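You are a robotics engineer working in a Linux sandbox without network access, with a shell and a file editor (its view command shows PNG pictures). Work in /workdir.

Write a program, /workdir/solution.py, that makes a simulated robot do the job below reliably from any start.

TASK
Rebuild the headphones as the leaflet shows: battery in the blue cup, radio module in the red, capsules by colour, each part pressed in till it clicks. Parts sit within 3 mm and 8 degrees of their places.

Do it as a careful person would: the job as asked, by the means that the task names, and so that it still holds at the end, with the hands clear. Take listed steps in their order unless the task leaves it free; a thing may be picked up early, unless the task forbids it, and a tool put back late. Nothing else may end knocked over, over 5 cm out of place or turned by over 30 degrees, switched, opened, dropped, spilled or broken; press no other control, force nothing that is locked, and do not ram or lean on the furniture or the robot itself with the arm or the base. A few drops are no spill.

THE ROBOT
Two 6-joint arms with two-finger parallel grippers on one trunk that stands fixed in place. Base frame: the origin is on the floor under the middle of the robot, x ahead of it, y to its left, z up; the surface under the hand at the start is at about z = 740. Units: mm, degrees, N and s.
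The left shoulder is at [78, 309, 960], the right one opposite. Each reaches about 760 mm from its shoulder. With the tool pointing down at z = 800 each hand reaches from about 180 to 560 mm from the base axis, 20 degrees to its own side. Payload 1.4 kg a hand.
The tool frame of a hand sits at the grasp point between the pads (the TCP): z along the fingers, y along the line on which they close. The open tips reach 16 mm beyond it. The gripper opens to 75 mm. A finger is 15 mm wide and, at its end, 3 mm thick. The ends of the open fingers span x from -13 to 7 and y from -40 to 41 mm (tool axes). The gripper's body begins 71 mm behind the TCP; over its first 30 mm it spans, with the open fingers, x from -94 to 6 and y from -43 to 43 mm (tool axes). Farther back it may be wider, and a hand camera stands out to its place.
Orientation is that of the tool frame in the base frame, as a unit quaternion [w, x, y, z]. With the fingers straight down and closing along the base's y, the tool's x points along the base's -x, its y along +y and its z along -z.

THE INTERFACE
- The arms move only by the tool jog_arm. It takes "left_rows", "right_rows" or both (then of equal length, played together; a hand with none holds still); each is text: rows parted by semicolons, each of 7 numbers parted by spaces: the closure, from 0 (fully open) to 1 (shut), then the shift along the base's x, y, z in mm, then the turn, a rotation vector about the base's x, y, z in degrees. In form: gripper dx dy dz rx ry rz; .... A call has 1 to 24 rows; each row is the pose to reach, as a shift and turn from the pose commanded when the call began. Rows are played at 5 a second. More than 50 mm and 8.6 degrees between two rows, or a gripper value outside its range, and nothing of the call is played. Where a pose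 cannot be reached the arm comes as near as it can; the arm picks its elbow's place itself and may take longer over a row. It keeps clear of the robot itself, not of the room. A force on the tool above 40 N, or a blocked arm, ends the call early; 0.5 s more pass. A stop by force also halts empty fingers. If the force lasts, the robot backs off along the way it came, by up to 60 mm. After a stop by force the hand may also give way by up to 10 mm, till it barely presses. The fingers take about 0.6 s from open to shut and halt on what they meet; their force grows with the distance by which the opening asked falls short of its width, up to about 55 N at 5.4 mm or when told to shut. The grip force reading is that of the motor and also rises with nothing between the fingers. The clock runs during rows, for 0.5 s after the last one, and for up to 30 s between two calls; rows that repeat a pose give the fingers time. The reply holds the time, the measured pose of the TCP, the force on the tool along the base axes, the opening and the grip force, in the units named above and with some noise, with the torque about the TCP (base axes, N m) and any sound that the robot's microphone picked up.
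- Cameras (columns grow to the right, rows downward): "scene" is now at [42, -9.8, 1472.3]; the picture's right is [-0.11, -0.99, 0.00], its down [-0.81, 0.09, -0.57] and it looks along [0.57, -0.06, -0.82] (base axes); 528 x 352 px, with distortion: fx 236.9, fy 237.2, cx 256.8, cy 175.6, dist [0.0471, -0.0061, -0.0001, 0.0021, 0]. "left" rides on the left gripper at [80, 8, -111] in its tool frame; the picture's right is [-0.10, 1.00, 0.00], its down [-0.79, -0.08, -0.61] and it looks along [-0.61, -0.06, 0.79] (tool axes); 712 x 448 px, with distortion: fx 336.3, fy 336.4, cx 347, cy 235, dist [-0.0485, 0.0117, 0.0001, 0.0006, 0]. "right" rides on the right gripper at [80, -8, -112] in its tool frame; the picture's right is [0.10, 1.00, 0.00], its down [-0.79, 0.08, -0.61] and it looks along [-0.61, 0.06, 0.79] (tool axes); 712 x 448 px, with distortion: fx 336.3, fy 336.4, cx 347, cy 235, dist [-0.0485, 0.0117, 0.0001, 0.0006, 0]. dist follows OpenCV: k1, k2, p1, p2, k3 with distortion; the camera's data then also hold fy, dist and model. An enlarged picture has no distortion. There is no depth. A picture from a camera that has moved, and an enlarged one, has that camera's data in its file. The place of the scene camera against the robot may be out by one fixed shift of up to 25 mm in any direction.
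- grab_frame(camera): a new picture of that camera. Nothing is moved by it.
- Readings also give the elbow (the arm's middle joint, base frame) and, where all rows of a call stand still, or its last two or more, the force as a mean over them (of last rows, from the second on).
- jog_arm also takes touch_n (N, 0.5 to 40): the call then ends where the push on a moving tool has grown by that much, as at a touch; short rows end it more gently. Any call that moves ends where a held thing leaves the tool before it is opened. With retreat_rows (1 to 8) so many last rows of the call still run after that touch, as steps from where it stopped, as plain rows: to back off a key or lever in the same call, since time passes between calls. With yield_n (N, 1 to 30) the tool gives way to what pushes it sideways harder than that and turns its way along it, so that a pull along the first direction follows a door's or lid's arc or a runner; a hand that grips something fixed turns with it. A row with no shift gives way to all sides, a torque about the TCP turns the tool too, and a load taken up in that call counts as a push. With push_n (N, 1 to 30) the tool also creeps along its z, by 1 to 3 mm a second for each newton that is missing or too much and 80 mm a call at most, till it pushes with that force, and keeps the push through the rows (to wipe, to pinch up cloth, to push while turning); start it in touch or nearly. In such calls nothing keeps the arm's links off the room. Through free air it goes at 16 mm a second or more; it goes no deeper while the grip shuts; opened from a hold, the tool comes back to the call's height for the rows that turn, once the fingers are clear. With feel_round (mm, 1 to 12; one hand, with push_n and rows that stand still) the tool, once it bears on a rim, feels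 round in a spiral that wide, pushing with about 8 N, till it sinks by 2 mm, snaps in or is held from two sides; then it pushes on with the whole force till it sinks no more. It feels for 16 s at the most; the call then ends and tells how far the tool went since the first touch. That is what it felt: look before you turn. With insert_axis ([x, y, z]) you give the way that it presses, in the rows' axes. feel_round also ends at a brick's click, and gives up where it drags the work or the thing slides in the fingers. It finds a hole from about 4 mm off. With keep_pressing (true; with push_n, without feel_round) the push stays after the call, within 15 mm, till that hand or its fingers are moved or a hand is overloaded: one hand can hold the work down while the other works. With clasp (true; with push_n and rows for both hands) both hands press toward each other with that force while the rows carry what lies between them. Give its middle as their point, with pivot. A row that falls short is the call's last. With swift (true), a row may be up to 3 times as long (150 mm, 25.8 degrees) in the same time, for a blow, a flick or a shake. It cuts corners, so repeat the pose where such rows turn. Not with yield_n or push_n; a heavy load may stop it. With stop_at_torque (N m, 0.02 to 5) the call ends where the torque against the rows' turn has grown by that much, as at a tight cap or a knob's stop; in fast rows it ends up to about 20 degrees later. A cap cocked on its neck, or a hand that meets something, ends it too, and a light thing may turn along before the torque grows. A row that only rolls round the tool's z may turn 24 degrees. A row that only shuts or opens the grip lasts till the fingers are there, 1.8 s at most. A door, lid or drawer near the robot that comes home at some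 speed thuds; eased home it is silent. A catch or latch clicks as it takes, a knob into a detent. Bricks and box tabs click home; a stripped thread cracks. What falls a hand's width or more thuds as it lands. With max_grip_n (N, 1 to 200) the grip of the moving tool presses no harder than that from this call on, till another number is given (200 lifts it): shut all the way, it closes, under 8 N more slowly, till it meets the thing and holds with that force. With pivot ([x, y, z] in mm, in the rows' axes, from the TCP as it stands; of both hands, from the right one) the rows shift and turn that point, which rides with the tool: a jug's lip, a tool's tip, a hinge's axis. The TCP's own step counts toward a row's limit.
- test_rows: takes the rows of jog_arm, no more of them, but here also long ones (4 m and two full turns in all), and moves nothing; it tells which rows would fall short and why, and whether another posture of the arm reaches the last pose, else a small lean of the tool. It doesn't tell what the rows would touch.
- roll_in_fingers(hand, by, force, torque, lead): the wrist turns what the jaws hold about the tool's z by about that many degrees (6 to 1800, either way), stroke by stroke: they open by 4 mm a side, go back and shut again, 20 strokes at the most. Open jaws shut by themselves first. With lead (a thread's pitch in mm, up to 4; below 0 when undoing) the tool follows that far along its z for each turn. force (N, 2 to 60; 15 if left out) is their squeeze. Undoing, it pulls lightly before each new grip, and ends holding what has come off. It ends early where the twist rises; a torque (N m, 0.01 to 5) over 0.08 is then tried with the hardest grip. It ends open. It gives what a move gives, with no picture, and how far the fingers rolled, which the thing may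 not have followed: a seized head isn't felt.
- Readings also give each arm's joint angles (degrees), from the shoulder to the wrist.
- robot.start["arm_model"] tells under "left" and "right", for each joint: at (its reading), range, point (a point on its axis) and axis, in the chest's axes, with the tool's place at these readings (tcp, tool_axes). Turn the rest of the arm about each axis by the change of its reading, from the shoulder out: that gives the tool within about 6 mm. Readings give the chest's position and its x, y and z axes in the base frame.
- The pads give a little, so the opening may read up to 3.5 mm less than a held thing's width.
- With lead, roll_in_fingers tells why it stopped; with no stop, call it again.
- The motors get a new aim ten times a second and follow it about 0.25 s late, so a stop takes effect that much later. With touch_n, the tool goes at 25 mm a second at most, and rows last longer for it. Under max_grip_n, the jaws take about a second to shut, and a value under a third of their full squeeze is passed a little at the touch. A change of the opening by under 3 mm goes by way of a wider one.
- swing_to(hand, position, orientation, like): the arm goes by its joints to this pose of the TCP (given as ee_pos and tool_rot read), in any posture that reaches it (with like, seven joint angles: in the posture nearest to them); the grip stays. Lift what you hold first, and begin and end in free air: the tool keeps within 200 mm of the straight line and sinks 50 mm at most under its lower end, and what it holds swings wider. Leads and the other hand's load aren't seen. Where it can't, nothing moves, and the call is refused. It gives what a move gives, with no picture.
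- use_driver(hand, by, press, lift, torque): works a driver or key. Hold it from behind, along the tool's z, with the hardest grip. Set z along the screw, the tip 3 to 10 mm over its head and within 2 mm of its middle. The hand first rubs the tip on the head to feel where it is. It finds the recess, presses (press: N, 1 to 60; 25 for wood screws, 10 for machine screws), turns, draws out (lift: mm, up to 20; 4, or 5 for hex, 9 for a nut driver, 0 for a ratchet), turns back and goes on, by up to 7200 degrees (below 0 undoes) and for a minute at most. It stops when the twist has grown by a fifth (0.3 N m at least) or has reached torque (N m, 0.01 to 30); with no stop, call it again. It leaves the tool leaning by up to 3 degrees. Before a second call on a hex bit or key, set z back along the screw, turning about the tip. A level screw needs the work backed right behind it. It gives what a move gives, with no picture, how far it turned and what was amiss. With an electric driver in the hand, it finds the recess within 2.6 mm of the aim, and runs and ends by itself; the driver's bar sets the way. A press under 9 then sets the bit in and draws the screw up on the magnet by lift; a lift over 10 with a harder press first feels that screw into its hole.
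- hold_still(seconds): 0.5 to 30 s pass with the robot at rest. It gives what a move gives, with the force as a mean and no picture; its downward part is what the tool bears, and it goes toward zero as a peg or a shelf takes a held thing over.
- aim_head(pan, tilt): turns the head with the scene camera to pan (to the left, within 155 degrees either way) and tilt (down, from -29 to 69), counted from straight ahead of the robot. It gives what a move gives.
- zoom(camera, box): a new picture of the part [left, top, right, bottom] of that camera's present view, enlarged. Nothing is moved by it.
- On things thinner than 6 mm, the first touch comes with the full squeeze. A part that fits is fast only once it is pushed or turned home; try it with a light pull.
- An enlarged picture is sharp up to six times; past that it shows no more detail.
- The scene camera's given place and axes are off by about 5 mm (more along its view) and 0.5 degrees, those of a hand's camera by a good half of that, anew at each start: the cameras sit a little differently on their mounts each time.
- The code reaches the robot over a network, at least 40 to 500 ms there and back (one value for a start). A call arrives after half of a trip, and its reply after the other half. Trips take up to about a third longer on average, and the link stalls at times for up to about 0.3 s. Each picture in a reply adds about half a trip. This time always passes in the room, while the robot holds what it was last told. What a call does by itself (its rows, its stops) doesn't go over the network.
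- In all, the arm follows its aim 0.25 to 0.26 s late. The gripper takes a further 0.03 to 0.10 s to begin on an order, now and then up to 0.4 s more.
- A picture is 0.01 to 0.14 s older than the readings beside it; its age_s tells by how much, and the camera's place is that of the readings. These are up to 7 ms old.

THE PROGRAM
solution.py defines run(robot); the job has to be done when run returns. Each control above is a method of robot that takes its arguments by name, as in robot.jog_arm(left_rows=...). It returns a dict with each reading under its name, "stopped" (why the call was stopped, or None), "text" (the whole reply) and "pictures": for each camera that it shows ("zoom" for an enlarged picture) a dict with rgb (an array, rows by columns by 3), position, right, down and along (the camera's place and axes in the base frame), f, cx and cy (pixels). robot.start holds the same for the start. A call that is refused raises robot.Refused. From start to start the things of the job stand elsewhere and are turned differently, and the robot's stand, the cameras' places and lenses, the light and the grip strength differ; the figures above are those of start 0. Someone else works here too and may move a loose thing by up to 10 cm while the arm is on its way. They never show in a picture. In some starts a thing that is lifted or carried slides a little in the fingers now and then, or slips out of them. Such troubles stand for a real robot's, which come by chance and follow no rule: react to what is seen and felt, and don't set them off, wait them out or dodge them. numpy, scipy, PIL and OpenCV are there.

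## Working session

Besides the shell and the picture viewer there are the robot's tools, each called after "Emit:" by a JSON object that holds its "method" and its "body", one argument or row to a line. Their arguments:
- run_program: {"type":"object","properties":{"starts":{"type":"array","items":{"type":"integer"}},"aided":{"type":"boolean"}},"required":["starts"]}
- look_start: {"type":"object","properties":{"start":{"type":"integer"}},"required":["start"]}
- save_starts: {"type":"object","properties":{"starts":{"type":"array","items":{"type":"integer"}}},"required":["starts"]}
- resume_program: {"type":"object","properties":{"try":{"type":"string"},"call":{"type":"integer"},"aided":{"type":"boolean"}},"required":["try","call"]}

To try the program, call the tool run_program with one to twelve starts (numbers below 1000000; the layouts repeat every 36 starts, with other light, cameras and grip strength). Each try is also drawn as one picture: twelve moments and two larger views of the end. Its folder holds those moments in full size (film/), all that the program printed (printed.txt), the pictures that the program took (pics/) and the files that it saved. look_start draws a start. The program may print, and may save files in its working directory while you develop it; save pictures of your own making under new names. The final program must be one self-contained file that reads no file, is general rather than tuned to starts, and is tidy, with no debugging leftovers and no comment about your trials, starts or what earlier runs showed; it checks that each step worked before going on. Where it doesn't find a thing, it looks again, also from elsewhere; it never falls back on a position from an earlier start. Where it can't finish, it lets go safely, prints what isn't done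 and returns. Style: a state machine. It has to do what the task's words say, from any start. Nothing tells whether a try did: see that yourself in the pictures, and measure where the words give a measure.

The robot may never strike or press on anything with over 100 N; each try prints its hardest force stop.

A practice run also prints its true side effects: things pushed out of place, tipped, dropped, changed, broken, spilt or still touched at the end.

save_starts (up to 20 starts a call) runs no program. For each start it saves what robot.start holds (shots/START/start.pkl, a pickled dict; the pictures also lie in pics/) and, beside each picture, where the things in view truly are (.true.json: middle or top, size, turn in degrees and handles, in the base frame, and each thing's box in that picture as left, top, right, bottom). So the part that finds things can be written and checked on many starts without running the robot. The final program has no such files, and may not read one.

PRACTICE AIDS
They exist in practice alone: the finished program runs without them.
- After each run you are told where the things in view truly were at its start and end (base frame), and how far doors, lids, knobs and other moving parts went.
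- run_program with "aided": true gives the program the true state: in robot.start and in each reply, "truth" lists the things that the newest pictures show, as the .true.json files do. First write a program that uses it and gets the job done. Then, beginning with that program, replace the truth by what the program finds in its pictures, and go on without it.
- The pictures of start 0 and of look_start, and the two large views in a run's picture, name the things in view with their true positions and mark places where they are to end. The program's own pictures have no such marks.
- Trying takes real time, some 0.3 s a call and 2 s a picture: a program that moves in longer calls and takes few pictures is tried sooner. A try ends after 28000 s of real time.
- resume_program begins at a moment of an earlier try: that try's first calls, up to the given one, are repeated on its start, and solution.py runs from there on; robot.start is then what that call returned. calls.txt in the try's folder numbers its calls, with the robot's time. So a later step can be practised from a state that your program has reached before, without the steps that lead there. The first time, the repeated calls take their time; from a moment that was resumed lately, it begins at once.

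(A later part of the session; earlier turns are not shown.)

```bash
cd /workdir; cat src/d_arm.py src/e_things.py
```

```text
# ---------------------------------------------------------------------------- the robot

SIDES = {"left": 1, "right": -1}
UPPER_ARM, FOREARM, FOREARM_BEND, WRIST_LINK = 264.0, 252.2, 13.77, 74.0
WRIST = np.array([-44.0, 0.0, -166.3])
FULL_OPENING, TIP = 75.0, 16.0
TRAVEL_HEIGHT = TABLE + 115


def shoulder(side):
    return np.array([60.0, 300.0 * SIDES[side], 960.0])


def tool_pose(position, yaw, pitch=0.0, roll=0.0):
    """Fingers down and closing across the direction yaw, their tips swung that way by pitch."""
    return pose(position, (0, 0, yaw)) @ pose(turn=(0, -pitch, 0)) @ pose(turn=(roll, 0, 0)) @ pose(turn=(0, 180, 0))


class Posture:
    """The angles and axes of the six joints that put the tool at a pose, or at each of a stack."""

    def __init__(self, side, tool):
        base, wrist, along = shoulder(side), apply(tool, WRIST), tool[..., :3, 2]
        outward = unit((wrist - base) * (1, 1, 0))
        across = np.cross(UP, outward)

        def heading(angle):
            return np.sin(angle)[..., None] * outward + np.cos(angle)[..., None] * UP

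        pitch = np.arctan2(dot(along, outward), -along[..., 2])
        ahead = heading(np.pi / 2 - pitch)
        root, knuckle = base + 20 * outward, wrist + WRIST_LINK * heading(-pitch)
        self.span = norm(knuckle - root)
        span = np.clip(self.span, 50, UPPER_ARM + FOREARM - 0.5)
        lift = (np.arctan2(dot(knuckle - root, outward), knuckle[..., 2] - root[..., 2])
                - np.arccos((UPPER_ARM ** 2 + span ** 2 - FOREARM ** 2) / (2 * UPPER_ARM * span)))
        bend = (np.arccos((span ** 2 - UPPER_ARM ** 2 - FOREARM ** 2) / (2 * UPPER_ARM * FOREARM))
                + np.radians(FOREARM_BEND))
        self.angles = np.degrees([np.arctan2(outward[..., 1], outward[..., 0]), lift, bend,
                                  np.pi - pitch - lift - bend, np.arcsin(dot(along, across)),
                                  np.arctan2(-dot(tool[..., :3, 1], ahead), -dot(tool[..., :3, 0], ahead))])
        self.points = [base, root, root + UPPER_ARM * heading(lift), knuckle, wrist, wrist]
        self.axes = [UP, across, across, across, -ahead, along]

    def motions(self, point):
        """The step of the tool at the point for one degree of each joint."""
        return np.vstack([np.radians(np.cross(self.axes, point - np.array(self.points))).T, np.transpose(self.axes)])

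    def strain(self):
        """0 for an easy posture, growing towards the joints' limits, and infinite past them."""
        bend, wrist, roll = self.angles[2], self.angles[3], abs(self.angles[5])
        near = [(self.span - 470) / 38, (bend - 135) / 27, (wrist - 70) / 15, (roll - 60) / 51]
        worst = np.clip(np.max(near, 0), 0, None)
        return np.where(worst < 1, 2 * worst ** 2, np.inf)


def finger_bodies(opening):
    """Convex pieces that contain the fingers and the gripper's body, in the tool's frame."""
    levels = ((TIP, -7, 3), (-10, -24, 7), (-40, -44, 19), (-71, -75, 36))
    rings = [np.array([(x, opening / 2 + y, z) for x in (back, 7) for y in (0, thickness)])
             for z, back, thickness in levels]
    fingers = [np.vstack(pair) * (1, sign, 1) for pair in zip(rings, rings[1:]) for sign in (1, -1)]
    return fingers + [np.array([(x, y, z) for x in (-94, 6) for y in (-60, 60) for z in (-68, -80)])]


FINGERS = Shape([line(np.multiply(start, (1, sign, 1)), np.multiply(end, (1, sign, 1)),
                      np.multiply(outward, (1, sign, 1)), "dark", count)
                 for sign in (1, -1) for start, end, outward, count in (
                     ((6, 40.32, 13), (6, 43.36, -4), (0, 1, 0), 16),
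                     ((6, 44.54, -12), (6, 53.69, -34), (0, 1, 0), 16),
                     ((-10.66, 37.5, 8), (-34.84, 37.5, -28), (-1, 0, 1), 24),
                     ((4.59, 38.2, 15.5), (4.59, 39.4, 15.5), (1, 0, 1), 4))])


class Belief:
    """One Kalman filter for the errors of the arms and cameras and for the places of the things."""

    def __init__(self):
        self.mean, self.covariance = np.zeros(0), np.zeros((0, 0))

    def add(self, spreads):
        slots = len(self.mean) + np.arange(len(spreads))
        self.mean = np.pad(self.mean, (0, len(slots)))
        self.covariance = np.pad(self.covariance, (0, len(slots)))
        self.loosen(slots, spreads)
        return slots

    def loosen(self, slots, spreads, keep=1.0):
        self.mean[slots] *= keep
        self.covariance[slots] *= keep
        self.covariance[:, slots] *= keep
        self.covariance[slots, slots] += np.square(spreads)

    def spread(self, slots, gradient):
        return gradient @ self.covariance[np.ix_(slots, slots)] @ gradient.T

    def update(self, slots, gradient, information, pull):
        """Takes in a measurement of gradient @ errors[slots], given in information form."""
        shared = self.covariance[:, slots] @ gradient.T
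        gain = shared @ np.linalg.inv(np.eye(6) + information @ self.spread(slots, gradient))
        self.mean += gain @ pull
        self.covariance -= gain @ information @ shared.T
        self.covariance = (self.covariance + self.covariance.T) / 2


class Head:
    """The scene camera."""

    def __init__(self, robot, belief):
        self.robot, self.belief = robot, belief
        self.slots = belief.add([14] * 3 + [0.6] * 3)
        self.read = np.eye(4)

    def camera(self):
        """Its true pose, and how that depends on its errors."""
        return nudged(self.read, self.belief.mean[self.slots]), np.eye(6)

    def shoot(self):
        """The whole view, and enlarged pieces of the table in front of the robot."""
        picture = self.robot.grab_frame(camera="scene")["pictures"]["scene"]
        self.read, balance = camera_pose(picture), white_balance(picture["rgb"])
        views = [View(picture, balance)]
        corners = [(x, y, TABLE) for x in (200, 820) for y in (-380, 380)]
        pixels = np.clip(views[0].project(apply(inverse(self.read), corners)), 0, views[0].size - 1)
        low, high = pixels.min(0), pixels.max(0)
        for tile in np.ndindex(2, 2):
            start = low + (high - low) * tile * 0.48
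            box = np.round([*start, *(start + (high - low) * 0.52)])
            views.append(View(self.robot.zoom(camera="scene", box=box.tolist())["pictures"]["zoom"], balance))
        return Shot(views)


class Arm:
    """An arm with its hand and camera. Poses handed to it are true ones, not readings.

    Its errors, six of each: base, joint zeros, sag under the hand's weight, backlash, tool,
    a jitter of the joints that is new with every move, and a rest that changes from place to place.
    """
    SAG = np.array([0, 0.03, 0, 0.32, 0.4, 0])
    BACKLASH = np.array([0.18, 0, 0, 0, 0, 0])
    SPREADS = np.array([[10, 6, 5, 0.5, 0.8, 0.1], [0.7, 1.0, 1.0, 2.8, 2.0, 2.5], [0, 0.03, 0.05, 0.15, 0.15, 0],
                        [0.08, 0.02, 0.02, 0.03, 0.08, 0.1], [1.5, 1.5, 1.5, 0.3, 0.3, 0.3],
                        [0.07, 0.02, 0.02, 0.03, 0.03, 0.05], [0.4, 0.4, 0.4, 0.12, 0.12, 0.12]])

    def __init__(self, robot, side, belief):
        self.robot, self.side, self.belief = robot, side, belief
        self.slots = belief.add(self.SPREADS.ravel())
        self.closure, self.slack, self.clicks = 0.0, np.zeros(6), 0
        self.read = self.aim = self.pose_in(robot.start)
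        self.opening, self.force = robot.start[side + "_opening"], np.zeros(3)
        self.given_mount = self.mount = inverse(self.read) @ camera_pose(robot.start["pictures"][side])
        self.parked = False

    def pose_in(self, reply):
        quaternion = np.roll(reply[self.side + "_tool_rot"], -1)
        return pose(reply[self.side + "_ee_pos"], Rotation.from_quat(quaternion).as_rotvec(degrees=True))

    def note(self, read):
        """Takes in a new reading of the tool's pose."""
        step = gap(self.read, read)
        swing = Posture(self.side, read).angles - Posture(self.side, self.read).angles
        self.slack = np.clip(self.slack - swing / self.BACKLASH[0], -1, 1)
        for row, way in ((-2, 3), (-1, 250)):
            keep = np.exp(-(norm(step[:3]) + 4 * norm(step[3:])) / way)
            self.belief.loosen(self.slots.reshape(-1, 6)[row], self.SPREADS[row] * np.sqrt(1 - keep ** 2), keep)
        self.read = read

    def truly(self, read):
        """The true pose of the tool at this reading, and how it depends on the arm's errors."""
        base, zeros, sags, lashes, tool_error, jitter, rest = self.belief.mean[self.slots].reshape(-1, 6)
        posture = Posture(self.side, read)
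        load = -posture.motions(apply(read, (0, 0, -100)))[2]
        turns = zeros + (self.SAG + sags) * load + (self.BACKLASH + lashes) * self.slack + jitter
        joints = [(shoulder(self.side), base)] + [
            (point, (0, 0, 0, *(axis * turn))) for point, axis, turn in zip(posture.points, posture.axes, turns)]
        tool = read @ pose(tool_error[:3], tool_error[3:])
        for point, step in reversed(joints):
            tool = pose(point + step[:3], step[3:]) @ pose(-point) @ tool
        motions = posture.motions(read[:3, 3])
        return nudged(tool, rest), np.hstack([carried(read[:3, 3] - shoulder(self.side)), motions, motions * load,
                                              motions * self.slack, in_axes(tool).T, motions, np.eye(6)])

    @property
    def tool(self):
        return self.truly(self.read)[0]

    def reading_for(self, target):
        read = target
        for _ in range(3):
            read = nudged(read, gap(self.truly(read)[0], target))
        return read

    def camera(self):
        tool, gradient = self.truly(self.read)
        return tool @ self.mount, carried(tool[:3, :3] @ self.mount[:3, 3]) @ gradient

    def shoot(self, detail=None):
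        """The whole view, and an enlarged piece around the point detail."""
        picture = self.robot.grab_frame(camera=self.side)["pictures"][self.side]
        self.note(camera_pose(picture) @ inverse(self.given_mount))
        balance = white_balance(picture["rgb"])
        views = [View(picture, balance)]
        if detail is not None:
            half = views[0].size / 6
            middle = np.clip(views[0].project(apply(inverse(self.camera()[0]), detail)), half, views[0].size - half - 1)
            box = np.round([*(middle - half), *(middle + half)]).tolist()
            views.append(View(self.robot.zoom(camera=self.side, box=box)["pictures"]["zoom"], balance))
        return Shot(views, [apply(inverse(self.mount), body) for body in finger_bodies(self.opening)])

    def measure_mount(self, shot):
        """Finds how the camera sits on the hand from the outline of the open fingers."""
        bare, given = Shot(shot.views), inverse(self.given_mount)
        spread = np.diag([3.0] * 3 + [0.3] * 3) ** 2
        fit = max((bare.fit(FINGERS, bare.slide(FINGERS, given @ pose((0, 0, z)), 9)[1], given, spread)
                   for z in (-6, -2, 2, 6)), key=lambda fit: fit.count)
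        if fit.share > 0.6:
            self.mount = inverse(fit.pose)
        return fit.share > 0.6

    def play(self, aims, pace=(35, 7.5), **options):
        """Plays aims (in the readings' terms) at so many mm and degrees a row. False if stopped."""
        rows = []
        for start, end in zip([self.aim] + aims, aims):
            step = gap(start, end)
            count = int(max(norm(step[:3]) / pace[0], norm(step[3:]) / pace[1])) + 1
            rows += [nudged(start, step * (i + 1) / count) for i in range(count)]
        self.parked = False
        while rows:
            part, rows = rows[:24], rows[24:]
            text = ";".join(" ".join(f"{x:.3f}" for x in (self.closure, *gap(self.aim, row))) for row in part)
            reply = self.robot.jog_arm(**{self.side + "_rows": text}, **options)
            self.note(self.pose_in(reply))
            self.opening, self.force = reply[self.side + "_opening"], np.array(reply[self.side + "_wrist_force"])
            for sound in re.findall(r"snap|click|pop", reply["text"].partition("heard:")[2]):
                self.clicks += -1 if sound == "pop" else 1
            self.aim = self.read if reply["stopped"] else part[-1]
            if reply["stopped"]:
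                return False
        return True

    def set_opening(self, opening):
        self.closure = float(np.clip(1 - opening / FULL_OPENING, 0, 1))
        self.play([self.aim] * 3)

    def shift(self, step, pace=2.5, **options):
        """Moves the aim by a small step."""
        return self.play([nudged(self.aim, np.asarray(step, float))], (pace, pace / 3), **options)

    def go(self, target, pace=8, **options):
        """Moves in a straight line."""
        return self.play([self.reading_for(target)], (pace, pace / 3), **options)

    def settle(self, target, aside=2.0, above=2.5):
        """Moves to a near target, and puts right what the soft joints fall short by. Returns the rest."""
        for gain in (1.0, 0.7, 0.7, 0.7):
            rest = gap(self.tool, target)
            off_level = abs(rest[2]) > above
            if norm(rest[:2]) < aside and norm(rest[3:]) < 1 and not off_level:
                break
            if not self.shift(gain * rest * (1, 1, off_level, 1, 1, 1), 4):
                break
        return gap(self.tool, target)

    def route(self, start, end, height):
        """Poses from over start to over end, swung round the shoulder with the TCP at least so high."""
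        base = shoulder(self.side)

        def polar(tool):
            offset = tool[:3, 3] - base
            bearing = np.degrees(np.arctan2(offset[1], offset[0]))
            yaw, pitch, roll = Rotation.from_matrix(tool[:3, :3] * (-1, 1, -1)).as_euler("ZYX", degrees=True)
            return np.array([bearing, norm(offset[:2]), max(tool[2, 3], height), wrapped(yaw - bearing), -pitch, roll])

        first, last = polar(start), polar(end)
        count = int(max(norm(end[:3, 3] - start[:3, 3]) / 28, abs(last - first)[[0, 3, 4, 5]].sum() / 7)) + 2
        poses = []
        for bearing, radius, z, turn, pitch, roll in np.linspace(first, last, count):
            outward = np.array([np.cos(np.radians(bearing)), np.sin(np.radians(bearing)), 0])
            tool = tool_pose(base * (1, 1, 0) + radius * outward + z * UP, bearing + turn, pitch, roll)
            for _ in range(30):
                posture = Posture(self.side, tool)
                if posture.span < 511 and posture.angles[3] < 86.5:
                    break
                tool = pose(-3 * outward) @ tool
            poses.append(tool)
        return poses

    def travel(self, target, height=TRAVEL_HEIGHT):
        """Rises to the height, swings over the target and comes down to it."""
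        target = self.reading_for(target)
        height += self.read[2, 3] - self.tool[2, 3]
        route = self.route(self.aim, target, height)
        down = [nudged(target, gap(target, route[-1]) * share) for share in (0.5, 0.2, 0.05, 0)]
        arrived = self.play([nudged(self.aim, gap(self.aim, route[0]) / 3)] + route + down)
        self.aim = self.read
        return arrived

    def park(self):
        sign = SIDES[self.side]
        if not self.parked:
            self.parked = self.travel(tool_pose((250, 520 * sign, 940), 45 * sign), TABLE + 170)


# ---------------------------------------------------------------------------- things

@dataclass
class Grip:
    """Where the fingers meet a thing, in its frame: their tips go no lower than z."""
    x: float
    y: float
    z: float
    yaw: float
    width: float
    cost: float = 0.0

    def tool(self, pitch):
        rise = 5 * (np.cos(np.radians(pitch)) + np.sin(np.radians(pitch)))
        return tool_pose((self.x, self.y, self.z + rise), self.yaw, pitch) @ pose((0, 0, 5 - TIP))


@dataclass(eq=False)
class Kind:
    """What is known of a sort of thing.

    marks: ring-shaped patches to spot it by, as (colour, height, inner radius, outer radius,
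        radius at which the surroundings begin, x)
    period: the turn after which it looks the same, 0 if it is round
    posts: (x, y, radius, top) of upright cylinders that contain it
    press: where the fingertips press it home
    entry: how far it goes in from the first touch of its seat
    holes: (x, radius, lowest z) of hollows that a finger can hook into
    """
    name: str
    shape: Shape
    marks: list
    period: float
    posts: list
    grips: list
    press: Grip = None
    entry: float = 0.0
    holes: list = field(default_factory=list)

    @property
    def height(self):
        return max(post[3] for post in self.posts)

    def hull(self):
        return np.vstack([lathe((radius, 0), (radius, top)) + (x, y, 0) for x, y, radius, top in self.posts])

    def turns(self):
        """The turns about its own z that change nothing."""
        return np.array([pose(turn=(0, 0, yaw)) for yaw in np.arange(0, 360, self.period or 20)])


def module_kind(name, colour, height):
    return Kind(name, Shape(bodies=[(block(33.9, 22, height, 1.6), colour)]), [(colour, 9, 0, 16, 24, 0)], 180,
                [(x, 0, 14, 13) for x in (-8, 8)], [Grip(0, 0, 3, 0, 22), Grip(0, 0, 5.8, 90, 34, 1.5)],
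                Grip(0, 0, 13, 0, 0), 5)


def capsule_kind(colour):
    shape = Shape([circle(15.5, 17, "not " + colour, 40)], [(lathe((20.8, 8.3), (20.8, 16.3), (20.1, 17)), colour)],
                  [(0, 0, 0, 19.5, 8.2, 16.4)])
    return Kind(colour + " capsule", shape, [(colour, 14, 15, 22, 26, 0)], 0, [(0, 0, 21, 17)],
                [Grip(0, 0, 10, 0, 41)], Grip(0, 0, 16.9, 0, 0), 8.2)


BATTERY = module_kind("battery", "yellow", 13.3)
RADIO = module_kind("radio module", "green", 10.9)
CAPSULES = {colour: capsule_kind(colour) for colour in ("blue", "red")}
RING = Kind("baffle ring",
            Shape([circle(37, 13.8, "light", 64), circle(29.8, 13.8, "dark")],
                  tubes=[(0, 0, 16.5, 24.2, 13.5, 15.8)]),
            [("light", 13.5, 30, 37, 40, 0)], 0, [(0, 0, 42, 16)],
            [Grip(0, y, 6, 0, 27.5) for y in (-28.3, 28.3)], Grip(0, 0, 15.8, 0, 37), 4, [(0, 16, 5)])
PAD = Kind("ear pad",
           Shape([circle(26.4, 0, "light")], [(lathe((46, 3.9), (46, 19.1), (42.9, 24.2), (38, 26)), "dark")],
                 [(0, 0, 27.5, 45, 4, 19), (0, 0, 29, 40, 0, 24.5)]),
           [("dark", 13, 0, 45, 53, 0)], 0, [(0, 0, 46, 26)],
           [Grip(0, y, 13, 0, 20.2) for y in (-35.8, 35.8)], Grip(0, 0, 26, 0, 69), 2.3, [(0, 27, 14)])
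SLOT = 5.7
CUSHION = Kind("cushion", Shape(bodies=[(block(72, 23, 27.1, 4.5), "brown")]), [("brown", 14, 0, 14, 41, 0)], 360,
               [(x, 0, 15, 27) for x in (-26, -9, 9, 26)], [Grip(0, 0, 9, yaw, 22.8) for yaw in (0, 180)],
               Grip(0, SLOT / 2, 27, 0, 0), 24)

CUP_X = {"blue": -63.0, "red": 63.0}
BAND = np.array([(63.5, 66), (69.8, 80.6), (74.4, 93), (75.2, 105.5), (72.8, 118), (68.9, 130.6), (61, 142),
                 (48.8, 149.6), (41, 150), (34, 150), (0, 150)])
BAND_TOP = 22.0


@dataclass(eq=False)
class Step:
    """A part and its place in the frame."""
    kind: Kind
    cup: str
    z: float

    @property
    def seat(self):
        return pose((CUP_X[self.cup], 0, self.z) if self.cup else (0, BAND[-1, 1] - SLOT, self.z))


STAGES = [[Step(BATTERY, "blue", 4), Step(RADIO, "red", 4)],
          [Step(RING, cup, 22) for cup in CUP_X],
          [Step(CAPSULES[cup], cup, 29.6) for cup in CUP_X],
          [Step(PAD, cup, 35.5) for cup in CUP_X],
          [Step(CUSHION, "", 2)]]


def frame_kind(done):
    """The frame with the parts of these steps in it."""
    kind = Kind("frame", Shape(), [], 360, [], [])
    for sign in (1, -1):
        path = np.column_stack([BAND * (sign, 1), np.full(len(BAND), BAND_TOP)])
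        for start, end in zip(path, path[1:]):
            side = unit(np.cross(end - start, UP))
            kind.shape.edges += [line(start + 1.5 * way, end + 1.5 * way, way, "light", int(norm(end - start) / 4))
                                 for way in (side, -side)]
            kind.posts += [(*point[:2], 8, 26) for point in (start, (start + end) / 2)]
        kind.posts.append((63 * sign, 54, 14, 22))
        kind.grips += [Grip(75 * sign, 104, 9, yaw, 3) for yaw in (90, -90)]
    for cup, x in CUP_X.items():
        shape = Shape([circle(42, 17.1, cup, 40, UP), circle(42, 9.2, cup, 40, -UP)], tubes=[(0, 0, 37.9, 42, 0, 26)])
        stack = [step for step in done if step.cup == cup and step.kind.period == 0]
        if stack:
            top, z = stack[-1].kind, stack[-1].z
            for step in stack:
                shape += step.kind.shape.moved(0, 0, step.z)
        else:
            top, z = Kind("cup", shape, [("light", 26, 37, 43, 46, 0)], 0, [(0, 0, 42, 26)],
                          [Grip(0, y, 15, 0, 4) for y in (-40, 40)], holes=[(0, 37, 19)]), 0
            shape += Shape([circle(42, 26, "light"), circle(38, 26, "dark"), circle(37.4, 4, cup)])
        kind.shape += shape.moved(x, 0, 0)
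        kind.marks += [(colour, height + z, *radii, x) for colour, height, *radii, _ in top.marks]
        kind.posts += [(x, 0, radius, height + step.z) for step in stack for _, _, radius, height in step.kind.posts]
        kind.posts.append((x, 0, 42, 26))
        kind.holes += [(x, radius, floor + z) for _, radius, floor in top.holes]
        for grip in top.grips:
            for turn in top.turns():
                spot = apply(turn, (grip.x, grip.y, 0)) + (x, 0, 0)
                if abs(spot[0] - x) > 28 or spot[1] < 20:
                    kind.grips.append(Grip(*spot[:2], grip.z + z, yaw_of(turn), grip.width, 1.0 * len(stack[:1])))
    return kind


class Thing:
    """A thing in the room. Its pose is an anchor and a correction that the filter keeps."""

    def __init__(self, kind, belief):
        self.kind, self.belief = kind, belief
        self.slots = belief.add(np.zeros(6))
        self.anchor = flat(500, 0)
        self.found = self.seen_before = self.oriented = False

    @property
    def pose(self):
        return nudged(self.anchor, self.belief.mean[self.slots])

    def put(self, placed, spreads):
        self.anchor, self.found, self.seen_before = placed, True, True
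        self.belief.loosen(self.slots, spreads, keep=0)

    def posts(self, placed=None):
        """Its posts in the room, here or at each of a stack of poses."""
        posts = np.array(self.kind.posts, float)
        tops = apply(self.pose if placed is None else placed, posts[:, [0, 1, 3]])
        return np.insert(tops, 2, posts[:, 2], axis=-1)


def level(placed):
    return flat(*placed[:2, 3], yaw_of(placed))


ON_TABLE = np.array([40, 40, 0.05, 0.05, 0.05, 40])
MODEL_ERROR = np.diag([0.15] * 3 + [0.15] * 3) ** 2


class World:
    """The things of the job, and the ways of finding them in pictures."""

    def __init__(self, belief):
        self.belief = belief
        self.done = []
        self.frame = Thing(frame_kind([]), belief)
        self.parts = [Thing(step.kind, belief) for stage in STAGES for step in stage]
        self.random = np.random.default_rng(0)
        self.ground = np.zeros((0, 2))

    def things(self):
        return [thing for thing in [self.frame] + self.parts if thing.found]

    def obstacles(self, *but):
        return np.vstack([thing.posts() for thing in self.things() if thing not in but] + [np.zeros((0, 4))])

    def mark_ground(self):
        """Whatever lies between the things as they stand now is table."""
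        rims = [apply(thing.pose, thing.kind.hull())[:, :2] for thing in self.things()]
        self.ground = hull_of(np.vstack(rims + [self.ground]))

    def join(self, step, part):
        self.done.append(step)
        self.parts.remove(part)
        self.frame.kind = frame_kind(self.done)

    def expect(self, eye, thing):
        """The thing's pose in the camera, and which errors it depends on in what way."""
        camera, gradient = eye.camera()
        placed = thing.pose
        gradient = in_axes(placed) @ np.hstack([-carried(placed[:3, 3] - camera[:3, 3]) @ gradient, np.eye(6)])
        return inverse(camera) @ placed, np.concatenate([eye.slots, thing.slots]), gradient

    def surprise(self, eye, thing, fit):
        """The squared distance of the fit from what was expected, in standard deviations."""
        expected, slots, gradient = self.expect(eye, thing)
        miss = twist(inverse(expected) @ fit.pose)
        spread = self.belief.spread(slots, gradient) + MODEL_ERROR
        return miss @ np.linalg.solve(np.eye(6) + fit.information @ spread, fit.information @ miss)

    def learn(self, eye, thing, fit):
        expected, slots, gradient = self.expect(eye, thing)
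        pull = fit.information @ twist(inverse(expected) @ fit.pose) + fit.pull
        damping = np.linalg.inv(np.eye(6) + fit.information @ MODEL_ERROR)
        self.belief.update(slots, gradient, damping @ fit.information, damping @ pull)

    def confirm(self, eye, shot, thing, share=0.55):
        """Looks for the thing where it is expected, and learns from it if it is there."""
        expected, slots, gradient = self.expect(eye, thing)
        spread = self.belief.spread(slots, gradient) + 4 * MODEL_ERROR
        if not thing.kind.period:
            spread[5], spread[:, 5], spread[5, 5] = 0, 0, 0.01
        doubt = np.sqrt(np.diag(spread))
        starts = [expected]
        if doubt[2] > 2 or (doubt[5] > 1.5 and thing.kind.period):
            starts += [expected @ pose(step[:3], step[3:])
                       for step in self.random.multivariate_normal(np.zeros(6), spread, 12) * (0, 0, 1, 1, 1, 1)]
        fit = shot.best_fit(thing.kind.shape, starts, np.clip(3 * max(doubt[:2]), 3, 45), expected, spread)
        if not fit.good(share) or self.surprise(eye, thing, fit) > 30:
            return False
        self.learn(eye, thing, fit)
        return True

    def search(self, eye, shot, thing, middle, reach):
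        """Looks for the thing anywhere on the table within reach of middle."""
        kind, (camera, gradient) = thing.kind, eye.camera()
        others = [other.pose[:2, 3] for other in self.things() if other is not thing and other is not self.frame]
        if self.frame.found and thing is not self.frame:
            others += [apply(self.frame.pose, (x, 0, 0))[:2] for x in CUP_X.values()]
        old = yaw_of(thing.pose)
        yaws = old + np.arange(-kind.period / 2, kind.period / 2, 4 if thing is self.frame else 12) if kind.period else [old]
        drift = self.belief.spread(eye.slots, carried(thing.pose[:3, 3] - camera[:3, 3]) @ gradient)
        spread = np.diag(np.diag(drift) + ON_TABLE ** 2) + 4 * MODEL_ERROR
        starts = []
        for *mark, x in kind.marks:
            spots = [spot for spot in shot.spots(camera, mark, middle, reach)
                     if all(norm(spot - other) > 25 for other in others)]
            starts += [inverse(camera) @ flat(*spot, yaw) @ pose((-x, 0, 0))
                       for spot in spots[:3 if thing is self.frame else 10] for yaw in yaws]
        if not starts:
            return False
        fit = shot.best_fit(kind.shape, starts, 7.5 if thing is self.frame else 16.5, None, spread)
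        if fit.good(0.55):
            thing.put(level(camera @ fit.pose), ON_TABLE)
            thing.oriented = False
            self.learn(eye, thing, fit)
        return fit.good(0.55)

    def look(self, eye, shot, thing, reach=130):
        """Finds the thing where it was, or near there."""
        thing.found = self.confirm(eye, shot, thing) or self.search(eye, shot, thing, thing.pose[:2, 3], reach)
        return thing.found

    def glance(self, eye, shot, *but):
        """Learns from the other things that happen to be in view."""
        for thing in self.things():
            if thing not in but and shot.shows(self.expect(eye, thing)[0]):
                self.confirm(eye, shot, thing, 0.7)

    def survey(self, eye, shot):
        """Finds every thing anew."""
        things = [self.frame] + self.parts
        for thing in things:
            thing.found = thing.seen_before and self.confirm(eye, shot, thing)
        for thing in things:
            if not thing.found and thing.seen_before:
                self.search(eye, shot, thing, thing.pose[:2, 3], 140)
        for thing in things:
            if not thing.found:
                self.search(eye, shot, thing, self.frame.pose[:2, 3], 430)

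    def orient(self, eye, shot, cushion):
        """Tells the cushion's sides apart by the dark slot in the end that faces the camera."""
        placed, view = self.expect(eye, cushion)[0], shot.views[-1]
        end = 36 * np.sign(inverse(placed)[0, 3])
        patch = np.array(list(product([end], (SLOT - 0.8, SLOT, SLOT + 0.8), range(6, 17, 2))))
        sides = view.project(apply(placed, np.array([patch, patch * (1, -1, 1)]).reshape(-1, 3))).reshape(2, -1, 2)
        light = view.sample(np.array(["light", "light"]), sides).mean(1)
        cushion.oriented = abs(light[0] - light[1]) > 0.04
        if light[0] > light[1]:
            cushion.anchor = cushion.anchor @ pose(turn=(0, 0, 180))
```

```bash
cd /workdir; cat src/f_plan.py
```

```text
# ---------------------------------------------------------------------------- planning

PITCHES = (0, 10, 19, 26, 32)
PLAY = 18.0
HAND_BODY = np.array([(x, y, -74) for x in (-92, -45, 4) for y in (-50, 0, 50)]
                     + [(x, y, z) for x, z in ((72, -96), (98, -116)) for y in (-20, 20)] + [(40, 0, -105)], float)
DETOUR = 14.0


def room(points, posts):
    """The least distance of a set of points from the posts, for each set of a stack."""
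    if not len(posts):
        return np.full(points.shape[:-2], 99.0)
    aside = norm(points[..., None, :2] - posts[:, :2]) - posts[:, 2]
    return np.maximum(aside, points[..., None, 2] - posts[:, 3]).min((-1, -2))


def spacing(posts, others):
    """The least gap, seen from above, between posts (or each set of a stack) and other posts."""
    if not len(others):
        return np.full(posts.shape[:-2], 99.0)
    return (norm(posts[..., None, :2] - others[:, :2]) - posts[..., None, 2] - others[:, 2]).min((-1, -2))


def hand_costs(side, tools, opening=None, loose=None, posts=None):
    """How awkward each tool pose is. The fingers keep off the loose posts, the rest off all posts."""
    costs = np.maximum(Posture(side, tools).strain(), Posture(side, raised(tools, 45)).strain())
    if posts is not None:
        able = np.isfinite(costs)
        body = apply(tools[able], HAND_BODY)
        fingers = apply(tools[able], np.vstack(finger_bodies(opening)[:4]))
        least = np.min([room(fingers, loose) + 7, room(body, posts), body[..., 2].min(-1) - TABLE - 12], 0)
        costs[able] += np.where(least > 6, (np.clip(20 - least, 0, None) / 6) ** 2, np.inf)
    return costs


class Holds:
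    """All the ways of holding a kind of thing: tools[turn, hold], in the thing's frame."""

    def __init__(self, kind, grips=None):
        ways = [(grip, pitch) for grip in grips or kind.grips for pitch in PITCHES]
        self.grips, self.turns = [grip for grip, _ in ways], kind.turns()
        self.tools = self.turns[:, None] @ np.array([grip.tool(pitch) for grip, pitch in ways])
        self.own = np.array([grip.cost + (pitch / 17) ** 2 for grip, pitch in ways])
        self.opening = max(grip.width for grip in self.grips) + PLAY

    def costs(self, places, loose=None, posts=None):
        """costs[..., side, turn, hold] at a place or at each of a stack."""
        tools = places[..., None, None, :, :] @ self.tools
        return np.stack([hand_costs(side, tools, self.opening, loose, posts) for side in SIDES], -3)

    def transfer(self, sources, goals):
        """The least cost of a transfer, from the costs at both ends. Detours count in steps of DETOUR."""
        goals = goals.min(-2)
        direct = (sources.min(-2) + goals + self.own).min((-1, -2))
        return np.where(np.isfinite(direct), np.minimum(direct, DETOUR - 4),
                        np.where(np.isfinite(goals.min((-1, -2))), DETOUR, 2 * DETOUR))


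@dataclass
class Move:
    """One hand's handling of a thing.

    hold: the tool's pose in the thing's frame
    goal: where the thing goes; in the frame's frame if it is the seat of a step
    """
    side: str
    thing: Thing
    width: float
    hold: np.ndarray
    goal: np.ndarray = None
    step: Step = None
    lifted: bool = True


def between(start, end, count=8):
    """Poses of a thing on its way over the table."""
    return np.array([nudged(start, gap(start, end) * share) for share in np.linspace(0, 1, count)])


class Planner:
    def __init__(self, world):
        self.world = world

    def costs_at(self, holds, thing, place, seated=False):
        """The costs of the holds with the thing at this place, given what stands around."""
        world = self.world
        loose = world.obstacles(thing)
        posts = np.vstack([loose, thing.posts(place)])
        if seated:
            loose = loose[norm(loose[:, :2] - place[:2, 3]) > 56]
        return holds.costs(place, loose, posts)

    def transfer(self, thing, goal, step=None):
        """The best way of taking a part to a goal with one grip, or None."""
        holds = Holds(thing.kind)
        place = self.world.frame.pose @ goal if step else goal
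        source, target = self.costs_at(holds, thing, thing.pose), self.costs_at(holds, thing, place, bool(step))
        total = source.min(1) + target.min(1) + holds.own
        side, hold = np.unravel_index(total.argmin(), total.shape)
        if np.isfinite(total[side, hold]):
            first, last = source[side, :, hold].argmin(), target[side, :, hold].argmin()
            return Move(list(SIDES)[side], thing, holds.grips[hold].width, holds.tools[first, hold],
                        goal @ holds.turns[last] @ inverse(holds.turns[first]), step)

    def press(self, part, step, side):
        """A way of pressing a part that lies on its seat, if possible with this hand."""
        holds = Holds(part.kind, [part.kind.press])
        total = self.costs_at(holds, part, self.world.frame.pose @ step.seat, True) + holds.own
        total[list(SIDES).index(side)] -= 4
        side, turn, hold = np.unravel_index(total.argmin(), total.shape)
        if np.isfinite(total.min()):
            return Move(list(SIDES)[side], part, part.kind.press.width, holds.tools[turn, hold], step.seat, step)

    def outlook(self, steps, frames):
        """For each pose of the frame, the cost of each step and the part that suits the first."""
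        costs, chosen = [], []
        for kind in dict.fromkeys(step.kind for step in steps):
            holds, own = Holds(kind), [step for step in steps if step.kind is kind]
            parts = [part for part in self.world.parts if part.kind is kind and part.found]
            seats = [holds.costs(frames @ step.seat) for step in own]
            table = np.array([[holds.transfer(holds.costs(part.pose), seat) for seat in seats] for part in parts])
            if len(parts) == 0:
                costs += [np.zeros(len(frames))] * len(own)
            elif len(parts) == len(own) == 2:
                crossed = table[0, 1] + table[1, 0] < table[0, 0] + table[1, 1]
                costs += [np.where(crossed, table[1 - i, i], table[i, i]) for i in range(2)]
                chosen.append(parts[int(crossed[0])])
            else:
                costs += list(table[0])
                chosen.append(parts[0])
        return np.array(costs), chosen[0]

    def free_places(self, thing, places, margin):
        """Those of the places where the thing stands on known ground, clear of the others."""
        posts = thing.posts(places)
        grounded = (depth_in(self.world.ground, posts[..., :2]) - posts[..., 2]).min(-1) > -5
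        return places[grounded & (spacing(posts, self.world.obstacles(thing)) > margin)]

    def relay(self, part, step):
        """A transfer of the part to a place from which it can be taken to its seat, or None."""
        world, holds = self.world, Holds(part.kind)
        low, high = world.ground.min(0), world.ground.max(0)
        places = np.array([flat(*spot) for spot in world.random.uniform((*low, -180), (*high, 180), (500, 3))])
        places = self.free_places(part, places, 25)
        if len(places):
            there = holds.costs(places)
            legs = np.array([holds.transfer(self.costs_at(holds, part, part.pose), there),
                             holds.transfer(self.costs_at(holds, part, world.frame.pose @ step.seat, True), there)])
            crowding = np.clip(70 - spacing(part.posts(places), world.obstacles(part)), 0, None) / 15
            total = np.where(legs.max(0) < DETOUR, legs.sum(0) + crowding, np.inf)
            for best in np.argsort(total)[:8]:
                move = np.isfinite(total[best]) and self.transfer(part, places[best])
                if move:
                    return move

    def shift_frame(self, steps):
        """A move of the frame that helps the first of the steps and most of the others, or None."""
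        world, frame = self.world, self.world.frame
        start, middle = frame.pose, pose((0, 56, 0))
        shifts = world.random.uniform((-260, -200, 0, 0, 0, -130), (60, 200, 0, 0, 0, 130), (6000, 6))
        shifts *= world.random.uniform(0.2, 1, (6000, 1))
        places = np.array([nudged(start @ middle, shift) @ inverse(middle) for shift in shifts])
        places = self.free_places(frame, places, 12)[:400]
        costs = self.outlook(steps, np.array([start, *places]))[0]
        helps = costs[0, 1:] <= costs[0, 0] - 4 if costs[0, 0] > DETOUR else costs[0, 1:] < DETOUR
        scores = np.where(helps, 2 * costs[0, 1:] + 0.5 * costs[1:, 1:].sum(0), np.inf)
        holds, options = Holds(frame.kind), []
        source = self.costs_at(holds, frame, start)
        for index in np.argsort(scores)[:60]:
            if np.isfinite(scores[index]):
                path = between(start @ middle, places[index] @ middle) @ inverse(middle)
                lifted = spacing(frame.posts(path[1:]), world.obstacles(frame)).min() < 6
                total = (source + holds.costs(path).max(0) + self.costs_at(holds, frame, path[-1]) + holds.own)[:, 0]
                side, hold = np.unravel_index(total.argmin(), total.shape)
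                effort = norm(gap(start, path[-1])[:3]) / 150 + 10 * lifted + total.min() / 2
                options.append((scores[index] + effort, Move(list(SIDES)[side], frame, holds.grips[hold].width,
                                                             holds.tools[0, hold], path[-1], None, lifted)))
        score, move = min(options, key=lambda option: option[0], default=(np.inf, None))
        return move if np.isfinite(score) else None

    def pull(self, thing):
        """A way of hooking the shut fingers into a thing that is too far to grip, and drawing it in."""
        world, options = self.world, []
        others, holds = world.obstacles(thing), Holds(thing.kind)
        for (x, radius, floor), side in product(thing.kind.holes, SIDES):
            hole = apply(thing.pose, (x, 0, floor))
            outward = unit((hole - shoulder(side)) * (1, 1, 0))
            bearing = np.degrees(np.arctan2(outward[1], outward[0]))
            ways = list(product((20, 30, 38, 45, 50), (0, 45, -45, 90, -90)))
            tools = np.array([pose(hole + (27 - radius) * outward + 3 * UP, (0, 0, bearing)) @ pose(turn=(0, -lean, 0))
                              @ tool_pose((0, 0, TIP), spin) for lean, spin in ways])
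            for veer, length in product((0, 25, -25, 50, -50), (50, 80, 110, 140)):
                shift = pose(-length * apply(pose(turn=(0, 0, veer)), outward))
                path = between(thing.pose, shift @ thing.pose)
                costs = sum(hand_costs(side, where @ tools, 0, others, others) for where in (np.eye(4), shift))
                costs += np.array([(lean / 20) ** 2 for lean, _ in ways]) + abs(veer) / 25 + length / 100
                then = min((holds.costs(path[-1]) + holds.own).min(), 20)
                crowding = np.clip(20 - spacing(thing.posts(path[2:]), others).min(), 0, None) / 2
                options.append((costs.min() + 2 * then + crowding,
                                Move(side, thing, 0, inverse(thing.pose) @ tools[costs.argmin()], path[-1])))
        score, move = min(options, key=lambda option: option[0], default=(np.inf, None))
        return move if np.isfinite(score) else None

    def can_grip(self, thing):
        return np.isfinite(self.costs_at(Holds(thing.kind), thing, thing.pose).min())

    def next_move(self, steps):
        """The next move towards the first of the steps: the step itself if it can be done."""
        step, frame = steps[0], self.world.frame
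        costs, part = self.outlook(steps, frame.pose[None])
        if not self.can_grip(part):
            return self.pull(part)
        move = self.transfer(part, step.seat, step)
        if not move and (costs[1:-1] < DETOUR).all():
            move = self.relay(part, step)
        return move or self.shift_frame(steps) or self.relay(part, step) or self.pull(frame)
```

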